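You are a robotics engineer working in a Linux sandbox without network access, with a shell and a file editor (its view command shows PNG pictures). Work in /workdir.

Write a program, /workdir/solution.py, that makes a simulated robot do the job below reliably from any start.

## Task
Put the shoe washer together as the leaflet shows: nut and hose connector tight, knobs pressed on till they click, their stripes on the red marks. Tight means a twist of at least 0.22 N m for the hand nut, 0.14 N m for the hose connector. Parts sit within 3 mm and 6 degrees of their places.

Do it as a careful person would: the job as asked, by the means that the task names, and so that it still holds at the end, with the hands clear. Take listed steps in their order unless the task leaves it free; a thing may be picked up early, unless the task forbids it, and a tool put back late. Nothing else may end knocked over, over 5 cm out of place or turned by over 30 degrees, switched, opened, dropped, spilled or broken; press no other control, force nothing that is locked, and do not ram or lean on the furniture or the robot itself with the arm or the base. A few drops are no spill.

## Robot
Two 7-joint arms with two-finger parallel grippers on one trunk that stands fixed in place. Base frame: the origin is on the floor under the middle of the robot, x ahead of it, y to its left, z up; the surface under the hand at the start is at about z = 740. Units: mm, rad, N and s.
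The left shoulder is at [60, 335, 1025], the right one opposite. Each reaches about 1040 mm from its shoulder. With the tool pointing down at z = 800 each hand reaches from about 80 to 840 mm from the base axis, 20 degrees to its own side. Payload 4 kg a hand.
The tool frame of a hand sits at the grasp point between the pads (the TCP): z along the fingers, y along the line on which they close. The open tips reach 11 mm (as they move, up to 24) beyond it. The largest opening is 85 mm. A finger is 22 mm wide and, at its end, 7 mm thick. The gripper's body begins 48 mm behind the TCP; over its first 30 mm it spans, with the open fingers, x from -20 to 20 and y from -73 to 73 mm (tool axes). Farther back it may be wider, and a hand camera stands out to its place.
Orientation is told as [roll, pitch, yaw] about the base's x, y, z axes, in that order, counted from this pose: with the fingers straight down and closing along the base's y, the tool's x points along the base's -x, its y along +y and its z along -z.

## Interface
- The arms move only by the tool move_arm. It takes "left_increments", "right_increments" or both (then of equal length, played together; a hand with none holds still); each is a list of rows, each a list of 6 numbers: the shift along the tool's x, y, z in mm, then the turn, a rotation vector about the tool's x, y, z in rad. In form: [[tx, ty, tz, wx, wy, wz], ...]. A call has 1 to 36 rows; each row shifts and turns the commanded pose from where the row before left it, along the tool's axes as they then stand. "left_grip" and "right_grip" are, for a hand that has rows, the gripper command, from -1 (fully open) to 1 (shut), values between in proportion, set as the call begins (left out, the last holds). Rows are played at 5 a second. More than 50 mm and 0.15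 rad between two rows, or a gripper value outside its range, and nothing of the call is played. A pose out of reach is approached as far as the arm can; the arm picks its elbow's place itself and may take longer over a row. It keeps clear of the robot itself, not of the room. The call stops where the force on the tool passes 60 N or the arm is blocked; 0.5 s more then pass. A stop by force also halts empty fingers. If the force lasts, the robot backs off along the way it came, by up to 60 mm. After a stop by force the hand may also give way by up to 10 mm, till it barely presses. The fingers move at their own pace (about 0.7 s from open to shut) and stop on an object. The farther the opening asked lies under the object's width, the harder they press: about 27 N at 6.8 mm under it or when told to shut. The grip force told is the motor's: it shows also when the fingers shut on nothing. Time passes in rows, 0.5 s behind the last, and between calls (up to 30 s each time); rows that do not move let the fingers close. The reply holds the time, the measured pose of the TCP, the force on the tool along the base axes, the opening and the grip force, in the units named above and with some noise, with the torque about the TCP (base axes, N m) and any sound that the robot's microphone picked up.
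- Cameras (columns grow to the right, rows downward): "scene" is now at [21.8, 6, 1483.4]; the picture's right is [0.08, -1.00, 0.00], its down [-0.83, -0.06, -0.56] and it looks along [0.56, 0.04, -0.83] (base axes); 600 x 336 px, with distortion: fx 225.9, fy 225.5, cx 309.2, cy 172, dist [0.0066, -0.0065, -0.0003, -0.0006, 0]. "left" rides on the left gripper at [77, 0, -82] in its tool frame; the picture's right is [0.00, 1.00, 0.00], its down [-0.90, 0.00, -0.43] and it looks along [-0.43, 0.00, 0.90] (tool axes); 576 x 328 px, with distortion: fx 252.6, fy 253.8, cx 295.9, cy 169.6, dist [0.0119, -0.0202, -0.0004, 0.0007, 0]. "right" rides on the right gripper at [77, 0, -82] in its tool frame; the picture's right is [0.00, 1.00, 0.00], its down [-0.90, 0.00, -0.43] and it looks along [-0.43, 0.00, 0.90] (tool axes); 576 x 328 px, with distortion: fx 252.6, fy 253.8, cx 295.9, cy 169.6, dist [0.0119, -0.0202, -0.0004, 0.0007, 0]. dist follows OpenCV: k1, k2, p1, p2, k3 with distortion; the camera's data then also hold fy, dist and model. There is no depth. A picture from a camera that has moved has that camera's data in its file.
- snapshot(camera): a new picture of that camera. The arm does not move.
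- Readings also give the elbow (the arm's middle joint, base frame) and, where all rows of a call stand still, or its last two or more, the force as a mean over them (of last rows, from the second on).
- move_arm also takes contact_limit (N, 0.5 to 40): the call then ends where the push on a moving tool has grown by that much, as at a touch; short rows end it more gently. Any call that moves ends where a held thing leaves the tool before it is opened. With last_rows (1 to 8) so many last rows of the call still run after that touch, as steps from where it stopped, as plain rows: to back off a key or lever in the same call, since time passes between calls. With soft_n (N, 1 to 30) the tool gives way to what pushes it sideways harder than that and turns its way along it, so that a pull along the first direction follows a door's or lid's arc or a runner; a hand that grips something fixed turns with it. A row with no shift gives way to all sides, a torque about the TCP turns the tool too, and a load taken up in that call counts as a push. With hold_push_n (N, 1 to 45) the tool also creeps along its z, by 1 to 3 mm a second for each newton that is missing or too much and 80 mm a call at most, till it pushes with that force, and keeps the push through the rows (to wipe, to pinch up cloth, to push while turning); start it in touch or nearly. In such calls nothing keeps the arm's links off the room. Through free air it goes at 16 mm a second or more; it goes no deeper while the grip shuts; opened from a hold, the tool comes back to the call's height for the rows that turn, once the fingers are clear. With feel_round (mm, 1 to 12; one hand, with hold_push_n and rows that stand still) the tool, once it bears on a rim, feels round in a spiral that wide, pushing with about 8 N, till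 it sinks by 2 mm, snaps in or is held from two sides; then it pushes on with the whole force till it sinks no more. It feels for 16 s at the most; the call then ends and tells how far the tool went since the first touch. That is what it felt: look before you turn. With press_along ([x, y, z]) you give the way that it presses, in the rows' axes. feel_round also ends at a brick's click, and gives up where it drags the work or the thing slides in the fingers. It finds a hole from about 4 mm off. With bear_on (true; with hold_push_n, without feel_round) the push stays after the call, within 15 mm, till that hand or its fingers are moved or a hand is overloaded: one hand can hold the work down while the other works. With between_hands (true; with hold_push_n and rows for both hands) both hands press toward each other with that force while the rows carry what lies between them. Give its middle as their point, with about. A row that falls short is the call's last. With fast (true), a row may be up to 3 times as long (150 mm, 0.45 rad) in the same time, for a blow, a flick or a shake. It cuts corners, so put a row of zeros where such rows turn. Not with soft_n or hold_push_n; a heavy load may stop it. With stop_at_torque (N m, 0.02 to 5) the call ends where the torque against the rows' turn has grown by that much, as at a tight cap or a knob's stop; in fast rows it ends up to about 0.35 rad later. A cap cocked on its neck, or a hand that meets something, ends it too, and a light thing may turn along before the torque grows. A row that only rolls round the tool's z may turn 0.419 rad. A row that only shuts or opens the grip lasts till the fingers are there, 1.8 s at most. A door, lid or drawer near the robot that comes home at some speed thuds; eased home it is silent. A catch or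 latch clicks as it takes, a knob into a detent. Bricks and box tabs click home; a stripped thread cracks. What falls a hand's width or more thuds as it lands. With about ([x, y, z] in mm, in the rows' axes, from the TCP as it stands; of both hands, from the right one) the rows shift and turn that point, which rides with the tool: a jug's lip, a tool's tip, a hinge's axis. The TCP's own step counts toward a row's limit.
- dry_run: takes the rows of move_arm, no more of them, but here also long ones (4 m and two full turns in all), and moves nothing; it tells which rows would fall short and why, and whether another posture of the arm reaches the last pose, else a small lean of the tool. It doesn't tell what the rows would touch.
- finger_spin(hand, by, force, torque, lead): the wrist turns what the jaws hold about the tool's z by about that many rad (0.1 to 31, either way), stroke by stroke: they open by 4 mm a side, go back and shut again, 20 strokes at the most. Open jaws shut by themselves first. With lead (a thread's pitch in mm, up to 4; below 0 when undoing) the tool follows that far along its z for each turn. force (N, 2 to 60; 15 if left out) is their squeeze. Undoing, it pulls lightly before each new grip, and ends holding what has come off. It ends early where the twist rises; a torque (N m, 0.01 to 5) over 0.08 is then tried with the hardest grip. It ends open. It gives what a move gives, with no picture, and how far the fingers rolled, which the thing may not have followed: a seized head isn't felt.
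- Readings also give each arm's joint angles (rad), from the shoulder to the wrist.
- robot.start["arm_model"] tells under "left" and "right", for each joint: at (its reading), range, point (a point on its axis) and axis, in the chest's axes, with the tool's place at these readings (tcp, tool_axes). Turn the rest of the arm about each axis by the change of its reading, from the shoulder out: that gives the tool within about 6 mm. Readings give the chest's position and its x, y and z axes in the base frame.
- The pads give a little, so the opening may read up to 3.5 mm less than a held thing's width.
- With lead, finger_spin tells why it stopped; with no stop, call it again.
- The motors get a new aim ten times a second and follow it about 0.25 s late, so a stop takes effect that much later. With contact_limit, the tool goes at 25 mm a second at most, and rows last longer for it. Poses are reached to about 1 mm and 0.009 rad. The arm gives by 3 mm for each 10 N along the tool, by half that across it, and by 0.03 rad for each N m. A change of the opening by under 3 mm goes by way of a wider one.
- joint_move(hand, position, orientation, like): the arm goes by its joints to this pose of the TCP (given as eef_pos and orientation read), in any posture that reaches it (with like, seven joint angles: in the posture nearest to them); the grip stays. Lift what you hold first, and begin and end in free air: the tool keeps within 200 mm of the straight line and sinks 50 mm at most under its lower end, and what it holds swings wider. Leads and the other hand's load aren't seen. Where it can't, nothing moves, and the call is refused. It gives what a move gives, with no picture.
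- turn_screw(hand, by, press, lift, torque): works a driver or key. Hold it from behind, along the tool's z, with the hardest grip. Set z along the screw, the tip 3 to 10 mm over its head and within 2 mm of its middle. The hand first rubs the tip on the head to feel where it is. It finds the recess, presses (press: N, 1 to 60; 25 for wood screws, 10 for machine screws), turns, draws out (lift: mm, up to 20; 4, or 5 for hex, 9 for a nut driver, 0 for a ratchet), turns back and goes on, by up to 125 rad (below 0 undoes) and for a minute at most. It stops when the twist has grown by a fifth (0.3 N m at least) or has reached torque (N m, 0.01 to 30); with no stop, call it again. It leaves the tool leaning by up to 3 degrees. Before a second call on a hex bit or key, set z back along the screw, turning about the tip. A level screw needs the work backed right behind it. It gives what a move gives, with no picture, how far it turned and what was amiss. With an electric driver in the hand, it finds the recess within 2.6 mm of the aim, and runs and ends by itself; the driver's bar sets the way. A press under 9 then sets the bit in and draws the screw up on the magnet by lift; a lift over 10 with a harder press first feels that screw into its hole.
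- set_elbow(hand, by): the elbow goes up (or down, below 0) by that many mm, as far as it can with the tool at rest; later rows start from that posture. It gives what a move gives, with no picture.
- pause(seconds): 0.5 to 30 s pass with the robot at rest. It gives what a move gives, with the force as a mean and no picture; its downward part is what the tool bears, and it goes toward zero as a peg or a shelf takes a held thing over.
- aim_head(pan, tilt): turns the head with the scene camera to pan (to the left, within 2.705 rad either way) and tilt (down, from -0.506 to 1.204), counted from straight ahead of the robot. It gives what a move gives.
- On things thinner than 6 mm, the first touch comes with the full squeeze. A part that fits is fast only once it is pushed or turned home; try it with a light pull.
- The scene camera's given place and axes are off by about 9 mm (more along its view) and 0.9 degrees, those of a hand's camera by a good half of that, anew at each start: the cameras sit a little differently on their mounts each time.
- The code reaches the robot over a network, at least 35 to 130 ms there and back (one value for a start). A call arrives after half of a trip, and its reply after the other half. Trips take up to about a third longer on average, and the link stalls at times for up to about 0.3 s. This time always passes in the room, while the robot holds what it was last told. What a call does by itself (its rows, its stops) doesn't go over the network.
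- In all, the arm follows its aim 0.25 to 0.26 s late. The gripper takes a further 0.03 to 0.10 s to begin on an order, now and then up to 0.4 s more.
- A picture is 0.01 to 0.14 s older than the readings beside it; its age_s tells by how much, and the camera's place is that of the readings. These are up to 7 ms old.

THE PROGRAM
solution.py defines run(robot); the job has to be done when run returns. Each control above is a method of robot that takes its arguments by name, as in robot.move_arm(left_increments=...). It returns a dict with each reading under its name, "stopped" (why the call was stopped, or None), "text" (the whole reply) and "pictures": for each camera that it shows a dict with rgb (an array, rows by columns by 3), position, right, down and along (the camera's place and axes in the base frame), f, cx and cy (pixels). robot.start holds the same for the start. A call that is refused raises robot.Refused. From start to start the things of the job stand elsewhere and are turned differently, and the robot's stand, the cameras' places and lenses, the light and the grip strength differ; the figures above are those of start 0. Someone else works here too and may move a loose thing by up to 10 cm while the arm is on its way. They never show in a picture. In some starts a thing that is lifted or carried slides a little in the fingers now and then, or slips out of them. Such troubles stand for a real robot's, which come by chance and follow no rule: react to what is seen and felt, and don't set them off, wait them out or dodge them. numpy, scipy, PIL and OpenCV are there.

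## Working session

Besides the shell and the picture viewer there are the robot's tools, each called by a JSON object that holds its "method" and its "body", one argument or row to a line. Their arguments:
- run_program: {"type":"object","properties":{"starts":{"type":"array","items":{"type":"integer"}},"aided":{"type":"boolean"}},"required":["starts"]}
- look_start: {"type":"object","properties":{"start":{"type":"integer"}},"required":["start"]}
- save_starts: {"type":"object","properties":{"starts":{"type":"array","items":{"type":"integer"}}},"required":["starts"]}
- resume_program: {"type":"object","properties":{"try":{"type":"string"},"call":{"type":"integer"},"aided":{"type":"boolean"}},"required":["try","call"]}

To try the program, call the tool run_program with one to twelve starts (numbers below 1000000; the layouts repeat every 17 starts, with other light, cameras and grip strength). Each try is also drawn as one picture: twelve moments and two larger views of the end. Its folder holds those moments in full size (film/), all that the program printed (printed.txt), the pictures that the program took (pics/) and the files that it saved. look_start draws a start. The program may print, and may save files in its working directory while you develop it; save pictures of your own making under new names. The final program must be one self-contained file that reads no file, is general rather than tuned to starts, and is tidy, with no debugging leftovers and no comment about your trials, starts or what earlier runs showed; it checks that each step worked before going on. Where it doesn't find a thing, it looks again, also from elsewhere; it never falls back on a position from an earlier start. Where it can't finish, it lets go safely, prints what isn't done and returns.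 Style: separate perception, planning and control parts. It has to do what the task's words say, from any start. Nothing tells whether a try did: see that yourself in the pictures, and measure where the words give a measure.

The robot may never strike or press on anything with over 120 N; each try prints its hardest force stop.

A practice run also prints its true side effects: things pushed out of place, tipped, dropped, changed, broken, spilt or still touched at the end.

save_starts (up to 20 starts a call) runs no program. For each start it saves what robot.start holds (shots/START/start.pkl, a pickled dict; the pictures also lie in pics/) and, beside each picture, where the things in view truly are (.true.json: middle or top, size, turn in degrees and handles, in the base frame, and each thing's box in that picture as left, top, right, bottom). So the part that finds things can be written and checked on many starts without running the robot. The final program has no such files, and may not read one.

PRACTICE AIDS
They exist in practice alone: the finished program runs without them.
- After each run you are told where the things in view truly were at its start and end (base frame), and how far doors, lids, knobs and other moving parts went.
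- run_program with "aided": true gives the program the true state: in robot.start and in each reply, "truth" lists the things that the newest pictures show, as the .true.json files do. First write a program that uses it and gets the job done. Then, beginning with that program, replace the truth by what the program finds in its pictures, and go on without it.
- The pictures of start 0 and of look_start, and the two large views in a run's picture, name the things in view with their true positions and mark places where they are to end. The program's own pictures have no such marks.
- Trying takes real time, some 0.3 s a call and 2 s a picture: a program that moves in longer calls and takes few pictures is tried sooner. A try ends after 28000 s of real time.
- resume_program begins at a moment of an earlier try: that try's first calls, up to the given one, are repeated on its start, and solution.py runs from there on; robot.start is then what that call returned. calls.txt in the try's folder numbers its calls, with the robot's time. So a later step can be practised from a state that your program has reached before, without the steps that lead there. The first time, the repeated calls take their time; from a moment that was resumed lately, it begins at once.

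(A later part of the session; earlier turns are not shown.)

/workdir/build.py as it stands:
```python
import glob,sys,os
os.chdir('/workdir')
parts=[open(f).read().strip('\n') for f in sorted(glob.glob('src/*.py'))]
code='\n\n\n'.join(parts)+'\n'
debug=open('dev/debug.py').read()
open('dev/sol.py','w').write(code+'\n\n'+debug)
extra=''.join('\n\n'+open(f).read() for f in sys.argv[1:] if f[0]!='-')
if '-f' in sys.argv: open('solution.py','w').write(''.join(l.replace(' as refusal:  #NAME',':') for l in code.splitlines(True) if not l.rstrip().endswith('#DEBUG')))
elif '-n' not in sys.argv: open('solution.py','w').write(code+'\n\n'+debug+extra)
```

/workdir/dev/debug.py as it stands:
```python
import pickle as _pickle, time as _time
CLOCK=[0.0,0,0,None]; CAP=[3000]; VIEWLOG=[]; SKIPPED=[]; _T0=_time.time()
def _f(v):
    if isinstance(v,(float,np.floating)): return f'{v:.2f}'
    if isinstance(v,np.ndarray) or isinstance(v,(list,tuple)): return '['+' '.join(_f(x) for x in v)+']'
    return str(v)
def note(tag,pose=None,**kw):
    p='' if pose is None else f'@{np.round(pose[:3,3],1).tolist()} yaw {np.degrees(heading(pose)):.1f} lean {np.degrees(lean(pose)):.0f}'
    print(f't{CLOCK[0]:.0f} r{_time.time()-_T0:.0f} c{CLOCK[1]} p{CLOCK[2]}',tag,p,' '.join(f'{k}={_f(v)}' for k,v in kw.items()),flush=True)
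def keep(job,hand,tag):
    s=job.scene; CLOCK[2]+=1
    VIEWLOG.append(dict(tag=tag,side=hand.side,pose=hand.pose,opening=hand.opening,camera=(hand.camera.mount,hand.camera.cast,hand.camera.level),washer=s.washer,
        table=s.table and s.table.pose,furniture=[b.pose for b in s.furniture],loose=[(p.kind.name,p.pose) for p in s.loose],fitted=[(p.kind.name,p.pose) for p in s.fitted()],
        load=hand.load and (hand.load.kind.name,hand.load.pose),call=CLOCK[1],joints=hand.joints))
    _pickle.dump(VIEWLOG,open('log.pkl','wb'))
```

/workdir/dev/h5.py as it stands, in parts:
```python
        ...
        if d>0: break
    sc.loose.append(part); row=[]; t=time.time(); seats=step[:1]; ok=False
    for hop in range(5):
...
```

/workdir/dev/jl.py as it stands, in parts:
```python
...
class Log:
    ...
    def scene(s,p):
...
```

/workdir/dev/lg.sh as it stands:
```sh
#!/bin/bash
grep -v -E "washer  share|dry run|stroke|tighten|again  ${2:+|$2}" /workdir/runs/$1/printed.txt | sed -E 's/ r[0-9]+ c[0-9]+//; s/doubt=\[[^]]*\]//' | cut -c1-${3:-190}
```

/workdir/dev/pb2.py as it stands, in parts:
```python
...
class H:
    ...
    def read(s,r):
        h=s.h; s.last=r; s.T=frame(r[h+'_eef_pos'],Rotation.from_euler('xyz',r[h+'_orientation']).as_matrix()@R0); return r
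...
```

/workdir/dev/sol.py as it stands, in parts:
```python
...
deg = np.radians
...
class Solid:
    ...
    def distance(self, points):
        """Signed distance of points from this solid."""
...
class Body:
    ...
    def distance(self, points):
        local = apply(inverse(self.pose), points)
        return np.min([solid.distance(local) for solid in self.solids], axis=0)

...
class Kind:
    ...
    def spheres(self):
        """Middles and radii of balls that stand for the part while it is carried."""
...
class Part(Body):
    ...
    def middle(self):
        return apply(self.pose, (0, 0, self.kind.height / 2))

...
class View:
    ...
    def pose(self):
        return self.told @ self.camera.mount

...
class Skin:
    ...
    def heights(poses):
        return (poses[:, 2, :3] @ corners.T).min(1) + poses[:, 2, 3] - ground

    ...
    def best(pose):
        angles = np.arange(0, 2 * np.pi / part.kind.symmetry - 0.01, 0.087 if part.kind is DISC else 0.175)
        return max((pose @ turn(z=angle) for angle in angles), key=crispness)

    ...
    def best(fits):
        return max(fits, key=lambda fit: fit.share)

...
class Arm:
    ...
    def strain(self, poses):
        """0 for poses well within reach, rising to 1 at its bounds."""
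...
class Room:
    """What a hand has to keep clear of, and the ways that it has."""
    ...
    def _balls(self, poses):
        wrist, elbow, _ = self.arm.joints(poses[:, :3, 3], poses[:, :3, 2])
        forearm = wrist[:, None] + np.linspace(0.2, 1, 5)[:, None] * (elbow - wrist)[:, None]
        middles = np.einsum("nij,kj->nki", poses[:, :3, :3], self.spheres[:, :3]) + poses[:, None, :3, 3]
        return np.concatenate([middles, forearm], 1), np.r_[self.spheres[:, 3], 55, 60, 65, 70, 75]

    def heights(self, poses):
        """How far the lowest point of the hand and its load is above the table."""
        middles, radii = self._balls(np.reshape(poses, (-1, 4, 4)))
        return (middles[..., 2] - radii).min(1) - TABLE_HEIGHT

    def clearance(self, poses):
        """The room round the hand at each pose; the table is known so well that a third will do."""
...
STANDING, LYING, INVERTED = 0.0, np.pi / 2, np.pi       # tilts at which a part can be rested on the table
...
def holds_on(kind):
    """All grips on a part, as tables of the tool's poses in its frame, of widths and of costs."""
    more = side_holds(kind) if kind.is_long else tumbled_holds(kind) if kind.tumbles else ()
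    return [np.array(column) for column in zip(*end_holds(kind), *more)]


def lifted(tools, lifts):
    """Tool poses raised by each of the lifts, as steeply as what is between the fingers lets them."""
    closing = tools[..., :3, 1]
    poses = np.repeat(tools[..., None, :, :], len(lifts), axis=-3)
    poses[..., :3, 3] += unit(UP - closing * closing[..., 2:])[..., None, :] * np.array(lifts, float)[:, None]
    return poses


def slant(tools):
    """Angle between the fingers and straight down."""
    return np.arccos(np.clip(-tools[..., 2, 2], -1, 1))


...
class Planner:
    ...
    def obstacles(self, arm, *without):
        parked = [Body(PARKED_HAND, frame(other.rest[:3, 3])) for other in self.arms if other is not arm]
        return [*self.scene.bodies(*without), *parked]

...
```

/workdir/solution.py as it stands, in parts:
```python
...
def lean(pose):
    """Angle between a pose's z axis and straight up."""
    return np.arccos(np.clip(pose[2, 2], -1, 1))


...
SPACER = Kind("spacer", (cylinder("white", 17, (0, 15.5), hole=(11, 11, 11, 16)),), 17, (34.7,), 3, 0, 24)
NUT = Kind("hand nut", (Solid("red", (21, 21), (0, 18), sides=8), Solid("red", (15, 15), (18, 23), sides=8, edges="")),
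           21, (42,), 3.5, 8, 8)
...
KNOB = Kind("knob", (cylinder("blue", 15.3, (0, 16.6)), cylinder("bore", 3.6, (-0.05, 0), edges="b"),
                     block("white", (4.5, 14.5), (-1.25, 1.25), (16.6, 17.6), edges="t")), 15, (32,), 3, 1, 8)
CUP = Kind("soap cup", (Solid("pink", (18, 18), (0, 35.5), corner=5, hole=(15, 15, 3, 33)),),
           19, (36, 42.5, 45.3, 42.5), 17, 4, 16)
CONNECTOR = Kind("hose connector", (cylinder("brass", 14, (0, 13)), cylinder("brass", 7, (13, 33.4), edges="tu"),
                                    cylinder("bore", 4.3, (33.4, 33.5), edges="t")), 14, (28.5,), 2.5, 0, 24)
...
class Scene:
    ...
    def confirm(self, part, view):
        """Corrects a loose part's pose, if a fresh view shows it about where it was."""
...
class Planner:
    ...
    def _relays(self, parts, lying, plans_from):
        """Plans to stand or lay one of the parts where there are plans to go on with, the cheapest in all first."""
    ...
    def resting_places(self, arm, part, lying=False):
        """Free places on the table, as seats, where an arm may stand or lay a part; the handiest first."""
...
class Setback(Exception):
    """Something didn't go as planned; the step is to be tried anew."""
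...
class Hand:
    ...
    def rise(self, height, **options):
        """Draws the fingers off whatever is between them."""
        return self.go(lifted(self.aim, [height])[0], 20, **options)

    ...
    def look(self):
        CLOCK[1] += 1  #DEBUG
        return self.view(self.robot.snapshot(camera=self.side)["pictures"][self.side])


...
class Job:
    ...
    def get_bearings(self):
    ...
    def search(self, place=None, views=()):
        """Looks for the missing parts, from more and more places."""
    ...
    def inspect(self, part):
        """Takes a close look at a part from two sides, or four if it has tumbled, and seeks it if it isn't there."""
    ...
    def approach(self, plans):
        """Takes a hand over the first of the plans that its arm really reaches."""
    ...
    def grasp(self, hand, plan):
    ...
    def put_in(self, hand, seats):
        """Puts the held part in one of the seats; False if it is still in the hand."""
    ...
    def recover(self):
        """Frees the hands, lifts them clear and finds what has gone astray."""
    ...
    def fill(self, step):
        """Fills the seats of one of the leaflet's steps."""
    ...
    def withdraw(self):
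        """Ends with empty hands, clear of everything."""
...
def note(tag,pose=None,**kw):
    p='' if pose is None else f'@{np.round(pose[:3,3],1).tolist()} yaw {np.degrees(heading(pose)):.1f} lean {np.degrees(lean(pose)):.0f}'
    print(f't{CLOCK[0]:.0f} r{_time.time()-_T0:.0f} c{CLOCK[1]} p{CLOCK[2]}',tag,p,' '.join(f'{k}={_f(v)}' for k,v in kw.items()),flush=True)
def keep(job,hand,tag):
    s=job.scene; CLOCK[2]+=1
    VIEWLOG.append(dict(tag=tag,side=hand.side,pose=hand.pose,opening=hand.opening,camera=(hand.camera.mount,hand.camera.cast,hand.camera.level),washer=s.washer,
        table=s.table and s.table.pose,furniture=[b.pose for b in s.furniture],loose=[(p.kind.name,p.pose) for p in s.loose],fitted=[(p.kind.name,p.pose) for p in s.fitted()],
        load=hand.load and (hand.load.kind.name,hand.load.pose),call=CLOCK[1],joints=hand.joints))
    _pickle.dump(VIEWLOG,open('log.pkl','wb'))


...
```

```bash
cd /workdir/dev; export OMP_NUM_THREADS=1 OPENBLAS_NUM_THREADS=1; python3 - <<'E'
s=open('h5.py').read()
s=s[:s.index("    sc.loose.append(part); row=[]")]+'''    sc.loose.append(part); holds,widths,_=holds_on(kind); tools=part.pose@holds; best=[]
    for arm in arms:
        ways=lifted(tools,(0,12,25,42,64,90)); strain=arm.strain(ways).max(1); able=np.flatnonzero((strain<0.9)&(slant(tools)<deg(60)))
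        for w in np.unique(widths[able]):
            a=able[widths[able]==w]; a=a[Room(arm,[],w).heights(tools[a])>1]
            if not len(a): continue
            B=P.obstacles(arm,part); r=Room(arm,B,w+11).clearance(ways[a]).min(1); i=a[r.argmax()]
            who=min(B,key=lambda b:Room(arm,[b],w+11).clearance(ways[i]).min()); Rm=Room(arm,[who],w+11); m,rad=Rm._balls(ways[i]); dd=who.distance(m)-rad; li,bi=np.unravel_index(dd.argmin(),dd.shape)
            best.append((round(float(r.max()),1),arm.side,float(w),round(np.degrees(slant(tools[i]))),who.kind.name if isinstance(who,Part) else who.solids[0].colour,int(li),Rm.spheres[bi].round().tolist() if bi<len(Rm.spheres) else 'forearm'))
    b=max(best) if best else None
    if b is None or b[0]<=1.5: print(n,kind.name[:6],round(np.degrees(tilt)),part.middle[:2].round(),f'gap{d:.0f}/{dw:.0f}',b,flush=True)
'''
open('h6.py','w').write(s)
E
(python3 h6.py 1 150 knob,spacer,nut,cup,connector 90 > o1.txt 2>&1 &) ; python3 h6.py 3 300 knob,spacer,nut,cup,connector,disc,black,yellow 0 > o2.txt 2>&1; sleep 20; cat o1.txt o2.txt
```

```text
16 spacer 90 [506. 233.] gap2/2 (0.8, 'left', 15.5, 54, 'casing', 0, [8.0, -16.0, 21.0, 4.0])
7 hand n 90 [425. 159.] gap6/6 (-3.9, 'right', 42.0, 15, 'casing', 5, [-43.0, 0.0, -92.0, 17.0])
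3 spacer 90 [797.  58.] gap20/20 (-8.4, 'left', 15.5, 51, 'casing', 0, [0.0, 30.0, -25.0, 14.0])
11 hose c 90 [683.  26.] gap11/11 (-5.0, 'right', 33.5, 59, 'casing', 0, [0.0, -40.0, -27.0, 14.0])
3 knob 90 [789.  65.] gap14/14 (-8.5, 'left', 17.6, 46, 'casing', 0, [0.0, -32.0, -26.0, 14.0])
7 hand n 90 [490. 131.] gap16/16 (-3.7, 'right', 23.0, 30, 'casing', 5, [0.0, 57.0, -76.0, 14.0])
8 knob 90 [727. 297.] gap16/43 (-4.4, 'left', 32.0, 23, 'casing', 0, [-43.0, 0.0, -92.0, 17.0])
7 hand n 90 [400. 188.] gap29/29 (-0.2, 'right', 42.0, 15, 'wall brush', 0, [0.0, 57.0, -76.0, 14.0])
15 hose c 90 [641.   9.] gap16/16 (-1.1, 'right', 33.5, 51, 'casing', 0, [4.0, 28.0, 11.0, 6.0])
13 knob 90 [618. 112.] gap21/21 (-8.0, 'left', 17.6, 29, 'casing', 0, [0.0, 57.0, -76.0, 14.0])
4 hose c 90 [ 571. -123.] gap6/6 (-10.9, 'right', 33.5, 46, 'casing', 0, [-4.0, -28.0, 11.0, 6.0])
3 spacer 90 [842.  86.] gap68/68 (-14.3, 'left', 34.7, 35, 'casing', 5, [0.0, 28.0, -82.0, 24.0])
7 hand n 90 [472. 206.] gap11/63 (-7.4, 'right', 42.0, 0, 'wall brush', 0, [0.0, 0.0, -120.0, 42.0])
5 knob 90 [632. 154.] gap11/11 (-6.1, 'left', 17.6, 51, 'casing', 0, [-4.0, -21.0, 13.0, 6.0])
0 hand n 90 [560. 160.] gap11/19 (-10.1, 'left', 42.0, 53, 'wall brush', 0, [-12.0, 0.0, -56.0, 9.0])
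13 knob 90 [613.  79.] gap1/1 (-14.9, 'left', 17.6, 26, 'casing', 0, [0.0, -40.0, -42.0, 14.0])
7 spacer 0 [484. 197.] gap17/66 (-2.3, 'left', 34.7, 37, 'wall brush', 0, [-4.0, -30.0, 11.0, 6.0])
16 knob 0 [773. -17.] gap4/4 (-42.7, 'right', 32.0, 46, 'casing', 3, [55.0, 0.0, -113.0, 15.0])
9 hand n 0 [615. 149.] gap7/7 (-13.1, 'left', 42.0, 14, 'casing', 0, [0.0, 57.0, -76.0, 14.0])
3 spacer 0 [829.  36.] gap49/49 (-10.3, 'left', 34.7, 55, 'casing', 0, [0.0, 46.0, -44.0, 14.0])
7 hand n 0 [476. 141.] gap10/10 (-6.6, 'left', 42.0, 27, 'wall brush', 0, [0.0, 0.0, -150.0, 42.0])
3 spacer 0 [789.   5.] gap10/10 (-32.6, 'left', 34.7, 55, 'casing', 0, [0.0, 46.0, -44.0, 14.0])
0 spacer 0 [737.  46.] gap48/48 (0.3, 'right', 34.7, 55, 'casing', 0, [0.0, -57.0, -76.0, 14.0])
4 hand n 0 [558. 153.] gap4/4 (1.5, 'left', 42.0, 55, 'wall brush', 0, [-12.0, 17.0, -56.0, 9.0])
1 soap c 0 [693. -98.] gap10/10 (-2.9, 'right', 45.3, 14, 'casing', 5, [-8.0, 32.0, 16.0, 4.0])
5 hand n 0 [636. 152.] gap5/5 (-6.9, 'left', 42.0, 37, 'casing', 0, [-8.0, -30.0, 17.0, 4.0])
3 soap c 0 [806. -99.] gap28/28 (-41.8, 'right', 42.5, 55, 'casing', 5, [0.0, -57.0, -76.0, 14.0])
3 spacer 0 [797.  26.] gap17/17 (-26.0, 'left', 34.7, 46, 'casing', 0, [0.0, 40.0, -28.0, 14.0])
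5 hand n 0 [721. 236.] gap0/121 (-10.9, 'left', 42.0, 14, 'print', 0, [-43.0, 0.0, -92.0, 17.0])
8 knob 0 [733. 249.] gap3/3 (-7.9, 'left', 32.0, 46, 'casing', 0, [8.0, 25.0, 19.0, 4.0])
7 spacer 0 [484. 183.] gap30/55 (-2.3, 'left', 34.7, 37, 'casing', 5, [0.0, 57.0, -76.0, 14.0])
8 hose c 0 [646.  -4.] gap6/6 (-9.7, 'right', 28.5, 55, 'casing', 5, [4.0, 26.0, 12.0, 6.0])
13 soap c 0 [ 730. -137.] gap17/17 (-13.7, 'right', 42.5, 0, 'casing', 5, [0.0, 53.0, -61.0, 14.0])
```

```bash
cd /workdir; export OMP_NUM_THREADS=1 OPENBLAS_NUM_THREADS=1; cat > dev/x_tumble.py <<'E'
def _tip(job, part, tilts):
    kind, P = part.kind, job.planner
    for tilt in tilts:
        for attempt in range(5):
            if abs(lean(part.pose) - tilt) < 0.5: break
            plans = sorted((p for arm in P.arms for p in P.plans([part], P.resting_places(arm, part, tilt), [arm])), key=lambda p: p.cost)
            if not plans or plans[0].cost > 4:
                plans = P._relays([part], round(lean(part.pose) / LYING) * LYING, partial(P._ways_to_tip, tilt), 4) + plans
            note("HARNESS tip " + kind.name, part.pose, tilt=tilt, plans=len(plans))
            try:
                hand, plan = job.approach(plans)
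                view = hand.look(); keep(job, hand, "hover")
                if not job.scene.confirm(part, view): job.inspect(part); raise Setback("moved")
                hand, plan = job.approach(P.plans([part], [plan.seat], [hand.arm], plan.tool) + [plan])
                P.refused.append(plan)
                job.grasp(hand, plan); hand.rise(70)
                if not job.put_in(hand, [plan.seat]): raise Setback("harness")
                P.refused.clear()
            except Setback as s:
                print("harness setback", s); job.recover()
            if part not in job.scene.loose: part = job.scene.parts(kind)[-1]
            job.inspect(part)
            if part not in job.scene.loose: part = job.scene.parts(kind)[-1]
    if part in job.scene.loose: job.scene.loose.remove(part)
    job.search(part.middle)
def run(robot):
    CAP[0] = 3500
    job = Job(robot); job.get_bearings(); sc = job.scene; Q = np.pi / 2
    x = robot.start["left_eef_pos"][0]
    try:
        if abs(x - 427.4) < 1:
            a, b = sc.parts(KNOB); _tip(job, a, [Q, 2 * Q]); _tip(job, b, [Q]); _tip(job, sc.parts(CUP)[0], [Q]); _tip(job, sc.parts(CONNECTOR)[0], [Q])
            steps = sc.steps[-3:]
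        else:
            _tip(job, sc.parts(NUT)[0], [Q, 2 * Q]); _tip(job, sc.parts(CUP)[0], [Q, 2 * Q]); _tip(job, sc.parts(SPACER)[0], [Q])
            steps = [*sc.steps[:7], sc.steps[-2]]
        note("HARNESS DONE")
        for step in steps: job.fill(step)
    except (Unfinished, Setback, robot.Refused) as reason:
        print(f"Stopping: {reason}.")
    job.withdraw()
    print("\n" * 3 + "." * 1500)
E
python3 build.py dev/x_tumble.py; python3 -c "import ast;ast.parse(open('solution.py').read())"
```

```text
(no output)
```

{"method": "run_program", "body": {
  "starts": [0,2]
}}

```text
start 0: the program ran to its end; ended at 1723 s after 895 calls; force stops 0; side effects: none; picture: runs/022_start0/film.png
truly, at the start (base frame, mm): shoe washer middle [482.0, 0.0, 863.0], turned -90.0 degrees; wall brush middle [415.0, 527.0, 825.0], turned 37.0 degrees; wall brush middle [325.0, 496.0, 825.0], turned -11.0 degrees; lint filter middle [649.0, 195.0, 825.0], turned 89.0 degrees; wall brush middle [581.0, 200.0, 825.0], turned -111.0 degrees; wall brush middle [290.0, -410.0, 835.0], turned -90.0 degrees; wall brush middle [366.0, -465.0, 825.0], turned 172.0 degrees; lint filter middle [719.0, -444.0, 825.0], turned 17.0 degrees; wall brush middle [552.0, -230.0, 825.0], turned -35.0 degrees; wash disc middle [354.0, 258.0, 755.0], turned -86.0 degrees; black brush ring middle [448.0, -232.0, 755.0], turned -80.0 degrees; orange brush ring middle [707.0, -254.0, 755.0], turned 86.0 degrees; spindle spacer middle [493.0, 232.0, 748.0], turned -99.0 degrees; yellow brush ring middle [291.0, -239.0, 755.0], turned -35.0 degrees; soap cup middle [448.0, -326.0, 758.0], turned -97.0 degrees; hand nut middle [621.0, 325.0, 751.0], turned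 168.0 degrees
truly, at the end (base frame, mm): shoe washer middle [482.0, 0.0, 863.0], turned -90.0 degrees; wall brush middle [415.0, 527.0, 825.0], turned 37.0 degrees; wall brush middle [325.0, 496.0, 825.0], turned -11.0 degrees; lint filter middle [649.0, 195.0, 825.0], turned 89.0 degrees; wall brush middle [581.0, 200.0, 825.0], turned -111.0 degrees; wall brush middle [290.0, -410.0, 835.0], turned -90.0 degrees; wall brush middle [366.0, -465.0, 825.0], turned 172.0 degrees; lint filter middle [719.0, -444.0, 825.0], turned 17.0 degrees; wall brush middle [552.0, -230.0, 825.0], turned -35.0 degrees; wash disc middle [354.0, 258.0, 755.0], turned -86.0 degrees; black brush ring middle [448.0, -232.0, 755.0], turned -80.0 degrees; spindle spacer middle [760.0, 37.0, 748.0], turned 160.0 degrees; orange brush ring middle [707.0, -254.0, 755.0], turned 86.0 degrees; spindle spacer middle [493.0, 232.0, 748.0], turned -99.0 degrees; yellow brush ring middle [291.0, -239.0, 755.0], turned -35.0 degrees; soap cup middle [640.0, -33.0, 993.0], turned 90.0 degrees
ht=1.60 z=0.77 F=[-0.30 1.20 -1.90] M=[0.04 -0.01 0.04] w=27.90
t1700 r1800 c881 p173 stroke  resisted=False angle=-2.40 height=0.85 z=1.46 F=[1.40 -0.10 0.90] M=[-0.01 -0.08 0.05] w=27.90
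t1709 r1811 c886 p173 stroke  resisted=True angle=0.21 height=0.72 z=1.55 F=[-1.10 0.80 1.70] M=[0.02 0.07 -0.09] w=28.20
t1710 r1813 c887 p173 tighten  angle=0.11 z=1.55 twist=0.18 F=[-2.50 0.00 1.60]
t1711 r1814 c888 p173 tighten  angle=0.06 z=1.45 twist=0.19 F=[-2.80 -0.70 2.60]
t1712 r1816 c889 p173 tighten  angle=0.01 z=1.45 twist=0.23 F=[-2.40 0.10 2.50]
t1713 r1818 c890 p173 tighten  angle=-0.04 z=1.35 twist=0.23 F=[-2.40 -0.40 1.00]
t1714 r1820 c891 p173 tighten  angle=-0.09 z=1.05 twist=0.26 F=[-3.30 -0.50 1.00]
t1715 r1821 c892 p173 tighten  angle=-0.14 z=1.04 twist=0.37 F=[-2.30 0.00 2.50]
t1718 r1824 c895 p174 washer  share=0.97 moved=[-0.05 0.16 -0.03] doubt=[0.07 0.09 0.03]
t1718 r1824 c895 p174 seated hose connector  share=1.00 overlap=0.78 views=1.00 error=[-0.15 0.17 -1.35 1.07]



............................................................................................................................................................................................................................................................................................................................................................................................................................................................................................................................................................................................................................................................................................................................................................................................................................................................................................................................................................................................................................................................................................................................................................................................................................................................................................................................................................................................................................................................................................................................................................

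start 2: the program ran to its end; ended at 2133 s after 1021 calls; force stops 0; side effects: none; picture: runs/022_start2/film.png
truly, at the start (base frame, mm): shoe washer middle [409.0, -65.0, 863.0], turned -94.0 degrees; wall brush middle [571.0, 319.0, 825.0], turned -103.0 degrees; wall brush middle [538.0, 258.0, 825.0], turned -23.0 degrees; lint filter middle [660.0, 133.0, 825.0], turned 116.0 degrees; wall brush middle [494.0, 476.0, 825.0], turned 71.0 degrees; wall brush middle [240.0, -526.0, 825.0], turned 103.0 degrees; wall brush middle [288.0, -415.0, 825.0], turned -33.0 degrees; lint filter middle [370.0, -523.0, 825.0], turned 33.0 degrees; wall brush middle [652.0, -397.0, 825.0], turned 86.0 degrees; wash disc middle [296.0, 207.0, 755.0], turned -97.0 degrees; black brush ring middle [400.0, -300.0, 755.0], turned -90.0 degrees; spindle spacer middle [422.0, 206.0, 748.0], turned -66.0 degrees; orange brush ring middle [553.0, -306.0, 755.0], turned -97.0 degrees; spindle spacer middle [342.0, 442.0, 748.0], turned -113.0 degrees; yellow brush ring middle [290.0, -308.0, 755.0], turned 80.0 degrees; hand nut middle [576.0, 152.0, 751.0], turned -62.0 degrees
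truly, at the end (base frame, mm): shoe washer middle [409.0, -65.0, 863.0], turned -94.0 degrees; wall brush middle [571.0, 319.0, 825.0], turned -103.0 degrees; wall brush middle [538.0, 258.0, 825.0], turned -23.0 degrees; lint filter middle [660.0, 133.0, 825.0], turned 116.0 degrees; wall brush middle [494.0, 476.0, 825.0], turned 71.0 degrees; wall brush middle [240.0, -526.0, 825.0], turned 103.0 degrees; wall brush middle [288.0, -415.0, 825.0], turned -33.0 degrees; lint filter middle [370.0, -523.0, 825.0], turned 33.0 degrees; wall brush middle [652.0, -397.0, 825.0], turned 86.0 degrees; wash disc middle [377.0, -63.0, 819.0], turned 177.0 degrees; black brush ring middle [377.0, -63.0, 849.0], turned -93.0 degrees; orange brush ring middle [377.0, -63.0, 895.0], turned -94.0 degrees; yellow brush ring middle [377.0, -63.0, 941.0], turned 84.0 degrees; soap cup middle [524.0, -327.0, 758.0], turned 116.0 degrees; hand nut middle [377.0, -63.0, 967.0], turned -53.0 degrees; control knob middle [384.0, -389.0, 749.0], turned -86.0 degrees
52 0.13 0.00 0.00 -0.00 3.99]
t2066 r2463 c997 p183 reassess soap cup @[540.0, -318.4, 758.0] yaw -157.1 lean 90 share=0.57 overlap=0.78 moved=[25.43 2.06]
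t2078 r2473 c1003 p185 reassess soap cup @[540.3, -318.7, 758.0] yaw -178.3 lean 90 share=0.56 overlap=0.84 moved=[0.43 0.03]
Trying again: the soap cup wasn't where it had been.
t2088 r2482 c1005 p185 plan soap cup @[505.8, -337.5, 772.1] yaw -151.3 lean 145 side=right cost=2.26 slant=35.00 opening=58.00 seat=[354.78 59.09 0.01] way=rest
t2088 r2483 c1006 p186 confirm soap cup @[540.4, -319.4, 758.0] yaw 169.5 lean 90 share=0.50 overlap=0.93 views=1.00 moved=[0.00 0.69 0.17 2.96 -0.00 -0.00]
t2105 r2496 c1013 p188 reassess soap cup @[532.4, -343.1, 758.0] yaw -74.0 lean 90 share=0.54 overlap=0.82 moved=[25.67 1.62]
t2120 r2510 c1020 p190 reassess soap cup @[523.8, -327.0, 775.5] yaw -152.7 lean 180 share=0.56 overlap=0.86 moved=[25.28 2.08]
Trying again: the soap cup wasn't where it had been.
t2120 r2510 c1020 p190 SKIP STEP  



............................................................................................................................................................................................................................................................................................................................................................................................................................................................................................................................................................................................................................................................................................................................................................................................................................................................................................................................................................................................................................................................................................................................................................................................................................................................................................................................................................................................................................................................................................................................................................
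```

```bash
cd /workdir/dev; ./lg.sh 022_start0 "laid|found [^kshc]|calib|orient|lower|ELBOW|thread" 135 | sed -E 's/ yaw [-0-9.]+//; s/side=//; s/opening=/o/; s/ F=.*//; s/ moved=.*//; s/slip=\[[-0. ]*\]/noslip/; s/\.[0-9]+,/,/g' | awk 'NR>7' | head -170
```

```text
t131 p23 HARNESS tip knob @[608, 517, 740.0] lean 0 tilt=1.57 plans=17
t164 p24 confirm knob @[609, 517, 740.1] lean 0 share=0.96 overlap=0.93 views=1.00
t172 p24 grip  blocked=False o31.80 width=32.00
t186 p25 held knob  slip=[-0.08 -0.08 -0.07 0.01 0.01 -0.01] slant=53.40 drop=0.00 w=31.80 q=[0.25 1.28 0.83 1.03 0.05 1.41 -1.97]
t202 p27 reassess knob @[540, 601, 755.3] lean 90 share=0.93 overlap=0.85
t213 p29 reassess knob @[540, 602, 755.3] lean 90 share=0.88 overlap=0.86
t213 p29 HARNESS tip knob @[540, 602, 755.3] lean 90 tilt=3.14 plans=53
t225 p30 confirm knob @[540, 601, 755.3] lean 90 share=0.56 overlap=0.94 views=1.00
t234 p30 grip  blocked=False o32.20 width=32.00
t248 p31 held knob  slip=[0.09 -0.19 -0.09 0.97 0.03 -0.91] slant=46.30 drop=0.00 w=32.20 q=[-0.94 1.21 -0.56 0.97 -0.23 1.35 2.01]
t264 p33 reassess knob @[606, 534, 757.6] lean 180 share=0.75 overlap=0.86
t274 p35 reassess knob @[607, 535, 757.6] lean 180 share=0.72 overlap=0.88
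t274 p35 SEARCH  missing=[knob] place=[607.72 535.01 748.80]
t288 p38 found knob @[607, 535, 757.7] lean 180 m=[0.84 3.00 1.00]
t288 p38 HARNESS tip knob @[334, -341, 740.0] lean 0 tilt=1.57 plans=53
t305 p39 confirm knob @[334, -341, 740.1] lean 0 share=0.72 overlap=0.92 views=1.00
t312 p39 grip  blocked=False o32.50 width=32.00
t331 p40 held knob  slip=[0.13 0.14 0.12 -0.64 0.07 -1.29] slant=26.59 drop=0.00 w=32.50 q=[-0.50 0.95 -0.43 1.30 0.76 1.33 0.67]
t350 p42 reassess knob @[519, 595, 740.1] lean 0 share=0.91 overlap=0.87
t350 p42 HARNESS tip knob @[519, 595, 740.1] lean 0 tilt=1.57 plans=62
t365 p43 confirm knob @[519, 595, 740.1] lean 0 share=0.67 overlap=0.94 views=1.00
t376 p43 grip  blocked=False o32.00 width=32.00
t385 p44 held knob  slip=[0.59 0.01 0.02 0.21 0.04 -0.22] slant=43.95 drop=0.00 w=32.00 q=[0.09 1.08 0.50 1.18 0.24 1.32 -2.13]
t398 p46 reassess knob @[512, 600, 755.3] lean 90 share=0.88 overlap=0.84
t409 p48 reassess knob @[512, 601, 755.3] lean 90 share=0.86 overlap=0.85
t409 p48 SEARCH  missing=[knob] place=[517.96 594.43 755.30]
t423 p51 found knob @[523, 588, 755.3] lean 90 m=[0.81 3.00 0.86]
t423 p51 HARNESS tip soap cup @[447, -326, 740.0] lean 0 tilt=1.57 plans=144
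t444 p52 confirm soap cup @[448, -326, 740.0] lean 0 share=0.93 overlap=0.91 views=1.00
t452 p52 grip  blocked=False o35.90 width=36.00
t458 p52 HEARD  what=thud
harness setback the soap cup left the fingers
t458 p52 SEARCH  missing=[soap cup] place=[543.70 -343.10 975.10]
t473 p55 found soap cup @[486, -334, 740.0] lean 0 m=[0.80 2.96 0.99]
t485 p57 reassess soap cup @[486, -334, 740.0] lean 0 share=0.96 overlap=0.74
t485 p57 HARNESS tip soap cup @[486, -334, 740.0] lean 0 tilt=1.57 plans=13
t495 p58 confirm soap cup @[486, -334, 740.0] lean 0 share=0.97 overlap=0.54 views=0.92
t504 p58 grip  blocked=False o35.90 width=36.00
t516 p59 held soap cup  noslip slant=43.77 drop=0.00 w=35.90 q=[0.48 0.95 0.50 1.51 0.68 0.29 -1.52]
t533 p61 reassess soap cup @[769, -355, 758.0] lean 90 share=0.92 overlap=0.95
t547 p63 reassess soap cup @[798, -375, 758.0] lean 90 share=0.86 overlap=0.94
t547 p63 SEARCH  missing=[soap cup] place=[784.43 -365.20 758.00]
t561 p66 found soap cup @[798, -375, 758.0] lean 90 m=[0.87 3.00 0.94]
t561 p66 HARNESS tip hose connector @[559, -325, 740.0] lean 0 tilt=1.57 plans=51
t579 p67 confirm hose connector @[559, -325, 740.0] lean 0 share=0.96 overlap=0.91 views=1.00
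t586 p67 grip  blocked=False o28.30 width=28.50
t591 p68 held hose connector  noslip slant=0.23 drop=0.00 w=28.30 q=[-0.07 0.80 -0.21 1.43 0.19 0.93 -0.
t612 p70 reassess hose connector @[605, -304, 740.0] lean 0 share=0.99 overlap=0.78
t612 p70 HARNESS tip hose connector @[605, -304, 740.0] lean 0 tilt=1.57 plans=30
t624 p71 confirm hose connector @[605, -304, 740.0] lean 0 share=0.84 overlap=0.87 views=1.00
t631 p71 grip  blocked=False o27.90 width=28.50
t647 p72 held hose connector  noslip slant=44.35 drop=0.00 w=27.90 q=[-0.43 1.06 -0.21 1.18 -0.52 1.33 
t662 p74 reassess hose connector @[601, -290, 754.0] lean 90 share=0.88 overlap=0.84
t691 p76 reassess hose connector @[602, -290, 754.0] lean 90 share=0.75 overlap=0.84
t691 p76 SEARCH  missing=[hose connector] place=[604.92 -306.58 754.00]
t704 p79 found hose connector @[602, -290, 754.0] lean 90 m=[0.77 2.73 0.88]
t704 p79 HARNESS DONE  
t716 p81 reassess knob @[606, 535, 757.7] lean 180 share=0.77 overlap=0.86
t726 p83 reassess knob @[607, 535, 757.6] lean 180 share=0.72 overlap=0.88
t741 p85 reassess knob @[523, 588, 755.3] lean 90 share=0.79 overlap=0.83
t751 p87 reassess knob @[523, 588, 755.3] lean 90 share=0.81 overlap=0.86
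t772 p87 plan knob @[607, 535, 766.7] lean 180 left cost=1.28 slant=0.00 o54.00 seat=[156.69 535.04 17.56] wa
t772 p88 confirm knob @[606, 535, 757.6] lean 180 share=0.67 overlap=0.89 views=1.00
t781 p88 grip  blocked=False o34.10 width=32.00
t796 p89 held knob  slip=[0.25 -0.17 0.08 0.01 0.13 -0.11] slant=0.36 drop=0.00 w=34.10 q=[-0.57 0.91 -0.43 1.26 0.39 1.06 2.17]
t812 p91 reassess knob @[607, 532, 757.6] lean 180 share=0.77 overlap=0.86
t822 p93 reassess knob @[608, 533, 757.6] lean 180 share=0.75 overlap=0.89
t835 p93 plan knob @[607, 546, 767.4] lean 134 left cost=2.97 slant=46.00 o54.00 seat=[155.75 543.79 15.26] wa
t835 p94 confirm knob @[608, 533, 757.6] lean 180 share=0.63 overlap=0.92 views=1.00
t852 p94 grip  blocked=False o32.10 width=32.00
Trying again: the knob left the fingers.
t858 p94 SEARCH  missing=[knob] place=[604.20 529.00 835.10]
t872 p97 found knob @[606, 453, 740.0] lean 0 m=[0.85 2.00 0.88]
t881 p99 reassess knob @[606, 454, 740.1] lean 0 share=0.84 overlap=0.89
t888 p99 plan knob @[606, 454, 766.7] lean 180 left cost=1.26 slant=0.00 o54.00 seat=[190.00 100.00 235.00] wa
t888 p100 confirm knob @[607, 453, 740.0] lean 0 share=0.86 overlap=0.90 views=1.00
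t896 p100 grip  blocked=False o31.90 width=32.00
t912 p101 held knob  slip=[0.01 0.04 0.03 0.00 -0.01 -0.62] slant=0.23 drop=0.00 w=31.90 q=[0.22 0.90 -0.60 0.61 0.46 1.72 2.59]
Trying again: the knob didn't go in.
t917 p102 held knob  slip=[0.14 0.01 -5.65 0.03 1.71 0.61] slant=0.16 drop=0.00 w=31.90 q=[-0.28 0.68 -0.43 1.77 0.37 0.78 2.02]
t922 p102 SEARCH  missing=[knob] place=[641.70 99.50 1028.50]
t922 p102 SEARCH  missing=[knob] place=[641.70 99.50 1028.50]
t960 p106 found knob @[518, 323, 740.0] lean 0 m=[0.92 0.80 1.00]
t971 p108 reassess knob @[518, 324, 740.1] lean 0 share=0.88 overlap=0.88
t984 p108 plan knob @[518, 319, 768.6] lean 166 left cost=1.05 slant=14.00 o54.00 seat=[190.00 100.00 235.00] 
t984 p109 confirm knob @[518, 325, 740.0] lean 0 share=0.91 overlap=0.91 views=1.00
t993 p109 grip  blocked=False o31.70 width=32.00
t1001 p110 held knob  slip=[0.12 0.02 0.60 0.01 0.14 -0.01] slant=13.81 drop=0.00 w=31.70 q=[0.64 0.74 0.38 0.86 -0.04 1.47 -1.15]
t1004 p110 HEARD  what=snap
t1008 p111 seated knob  share=0.76 overlap=0.93 views=1.00 error=[0.42 0.48 0.67 -0.01]
t1022 p113 reassess knob @[512, 600, 755.3] lean 90 share=0.86 overlap=0.86
t1031 p115 reassess knob @[512, 601, 755.3] lean 90 share=0.80 overlap=0.86
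Trying again: no knob can be gripped.
t1044 p117 reassess knob @[512, 601, 755.3] lean 90 share=0.90 overlap=0.86
t1054 p119 reassess knob @[512, 601, 755.3] lean 90 share=0.81 overlap=0.86
Trying again: no knob can be gripped.
t1063 p119 plan knob @[529, 580, 768.0] lean 136 left cost=2.90 slant=44.00 o54.00 seat=[186.63 504.99 0.01] 
t1063 p120 confirm knob @[512, 601, 755.3] lean 90 share=0.60 overlap=0.91 views=1.00
t1071 p120 grip  blocked=False o32.00 width=32.00
t1086 p121 held knob  slip=[0.22 0.06 -0.25 -0.22 0.07 0.21] slant=46.01 drop=0.00 w=32.00 q=[0.48 1.06 0.72 1.44 0.27 0.80 -1.76]
t1099 p123 reassess knob @[637, 504, 740.1] lean 0 share=0.88 overlap=0.88
t1110 p123 plan knob @[634, 507, 768.6] lean 166 left cost=0.87 slant=14.00 o54.00 seat=[190.00 36.00 235.00]
t1110 p124 confirm knob @[637, 503, 740.0] lean 0 share=0.78 overlap=0.89 views=1.00
t1118 p124 grip  blocked=False o32.30 width=32.00
t1128 p125 held knob  slip=[0.17 -0.01 0.64 -0.07 0.13 0.26] slant=13.98 drop=0.00 w=32.30 q=[0.23 0.72 -0.47 0.96 0.26 1.28 0.19]
t1133 p125 HEARD  what=snap
t1137 p126 seated knob  share=0.82 overlap=0.94 views=1.00 error=[0.32 -0.48 1.24 0.85]
t1151 p128 reassess soap cup @[798, -375, 758.0] lean 90 share=0.86 overlap=0.85
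t1171 p130 reassess soap cup @[799, -375, 758.0] lean 90 share=0.79 overlap=0.88
t1182 p130 plan soap cup @[765, -351, 770.4] lean 136 right cost=2.79 slant=44.00 o58.00 seat=[185.10 -395.01
t1182 p131 confirm soap cup @[798, -375, 758.0] lean 90 share=0.93 overlap=0.95 views=1.00
t1190 p131 grip  blocked=False o36.00 width=36.00
t1203 p131 HEARD  what=thud
Trying again: the soap cup left the fingers.
t1203 p131 SEARCH  missing=[soap cup] place=[629.90 -388.60 976.20]
t1220 p134 found soap cup @[690, -360, 758.0] lean 90 m=[0.86 2.97 0.89]
t1229 p136 reassess soap cup @[686, -324, 758.0] lean 90 share=0.87 overlap=0.87
t1242 p138 reassess soap cup @[686, -325, 758.0] lean 90 share=0.82 overlap=0.90
t1259 p138 plan soap cup @[688, -342, 775.2] lean 180 right cost=1.40 slant=0.00 o58.00 seat=[187.07 -412.65 1
t1259 p139 confirm soap cup @[686, -325, 758.0] lean 90 share=0.89 overlap=0.96 views=1.00
t1267 p139 grip  blocked=False o36.20 width=36.00
t1281 p140 held soap cup  noslip slant=0.24 drop=0.00 w=36.20 q=[0.16 0.88 0.54 1.32 -0.47 1.07 -1.02]
t1294 p142 reassess soap cup @[632, -377, 758.0] lean 90 share=0.76 overlap=0.94
t1302 p144 reassess soap cup @[633, -377, 758.0] lean 90 share=0.77 overlap=0.90
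t1313 p144 plan soap cup @[635, -395, 775.2] lean 180 right cost=0.90 slant=0.00 o58.00 seat=[187.32 -412.62 
t1313 p145 confirm soap cup @[633, -377, 758.0] lean 90 share=0.63 overlap=0.95 views=1.00
t1320 p145 grip  blocked=False o36.20 width=36.00
t1334 p146 held soap cup  noslip slant=0.29 drop=0.00 w=36.20 q=[-0.18 0.85 -0.14 1.28 0.13 1.02 1.72]
t1350 p148 reassess soap cup @[634, -396, 775.5] lean 180 share=0.79 overlap=0.86
t1368 p150 reassess soap cup @[632, -379, 758.0] lean 90 share=0.79 overlap=0.90
t1378 p150 plan soap cup @[634, -396, 775.2] lean 180 right cost=0.89 slant=0.00 o58.00 seat=[187.59 -412.59 
t1378 p151 confirm soap cup @[632, -379, 758.0] lean 90 share=0.74 overlap=0.95 views=1.00
t1387 p151 grip  blocked=False o36.10 width=36.00
t1402 p152 held soap cup  noslip slant=0.42 drop=0.00 w=36.10 q=[-0.28 0.86 -0.32 1.29 0.29 1.03 1.62]
t1418 p154 reassess soap cup @[636, -413, 758.0] lean 90 share=0.80 overlap=0.86
t1433 p156 reassess soap cup @[636, -413, 758.0] lean 90 share=0.81 overlap=0.88
t1447 p156 plan soap cup @[631, -374, 772.1] lean 145 right cost=3.40 slant=35.00 o58.00 seat=[185.10 -395.01
t1447 p157 confirm soap cup @[636, -413, 758.0] lean 90 share=0.95 overlap=0.95 views=1.00
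t1456 p157 grip  blocked=False o36.00 width=36.00
t1474 p158 held soap cup  noslip slant=54.60 drop=0.00 w=36.00 q=[0.36 0.80 0.14 2.10 2.09 0.73 0.20]
t1500 p160 reassess soap cup @[635, -395, 740.0] lean 0 share=0.92 overlap=0.75
t1503 p160 plan soap cup @[633, -399, 782.2] lean 166 right cost=0.98 slant=14.00 o58.00 seat=[190.00 -33.00 2
t1503 p161 confirm soap cup @[635, -395, 740.0] lean 0 share=0.99 overlap=0.86 views=1.00
t1513 p161 grip  blocked=False o35.60 width=36.00
t1523 p162 held soap cup  noslip slant=13.52 drop=0.00 w=35.60 q=[0.53 0.70 0.02 0.87 0.10 1.37 -0.53]
t1533 p163 seated soap cup  share=0.94 overlap=0.84 views=1.00 error=[0.51 -0.49 -1.12 -0.77]
t1545 p165 reassess hose connector @[601, -289, 754.0] lean 90 share=0.88 overlap=0.84
t1554 p167 reassess hose connector @[602, -289, 754.0] lean 90 share=0.88 overlap=0.85
t1562 p167 plan hose connector @[607, -316, 767.0] lean 136 right cost=3.48 slant=43.90 o50.50 seat=[155.25 -3
t1562 p168 confirm hose connector @[602, -289, 754.0] lean 90 share=0.87 overlap=0.78 views=1.00
t1570 p168 grip  blocked=False o27.90 width=28.50
t1585 p169 held hose connector  noslip slant=45.61 drop=0.00 w=27.90 q=[-0.34 1.04 0.02 1.21 -0.73 1
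t1607 p171 reassess hose connector @[605, -305, 740.0] lean 0 share=0.98 overlap=0.78
t1611 p171 plan hose connector @[604, -309, 768.4] lean 166 right cost=1.00 slant=14.00 o50.50 seat=[190.00 -1
t1611 p172 confirm hose connector @[605, -305, 740.0] lean 0 share=0.95 overlap=0.91 views=1.00
t1618 p172 grip  blocked=False o28.80 width=28.50
t1626 p173 held hose connector  noslip slant=13.81 drop=0.00 w=28.80 q=[0.10 0.72 -0.40 0.94 0.07 1.
t1718 p174 seated hose connector  share=1.00 overlap=0.78 views=1.00 error=[-0.15 0.17 -1.35 1.07]



.......................................................................................................................................
```

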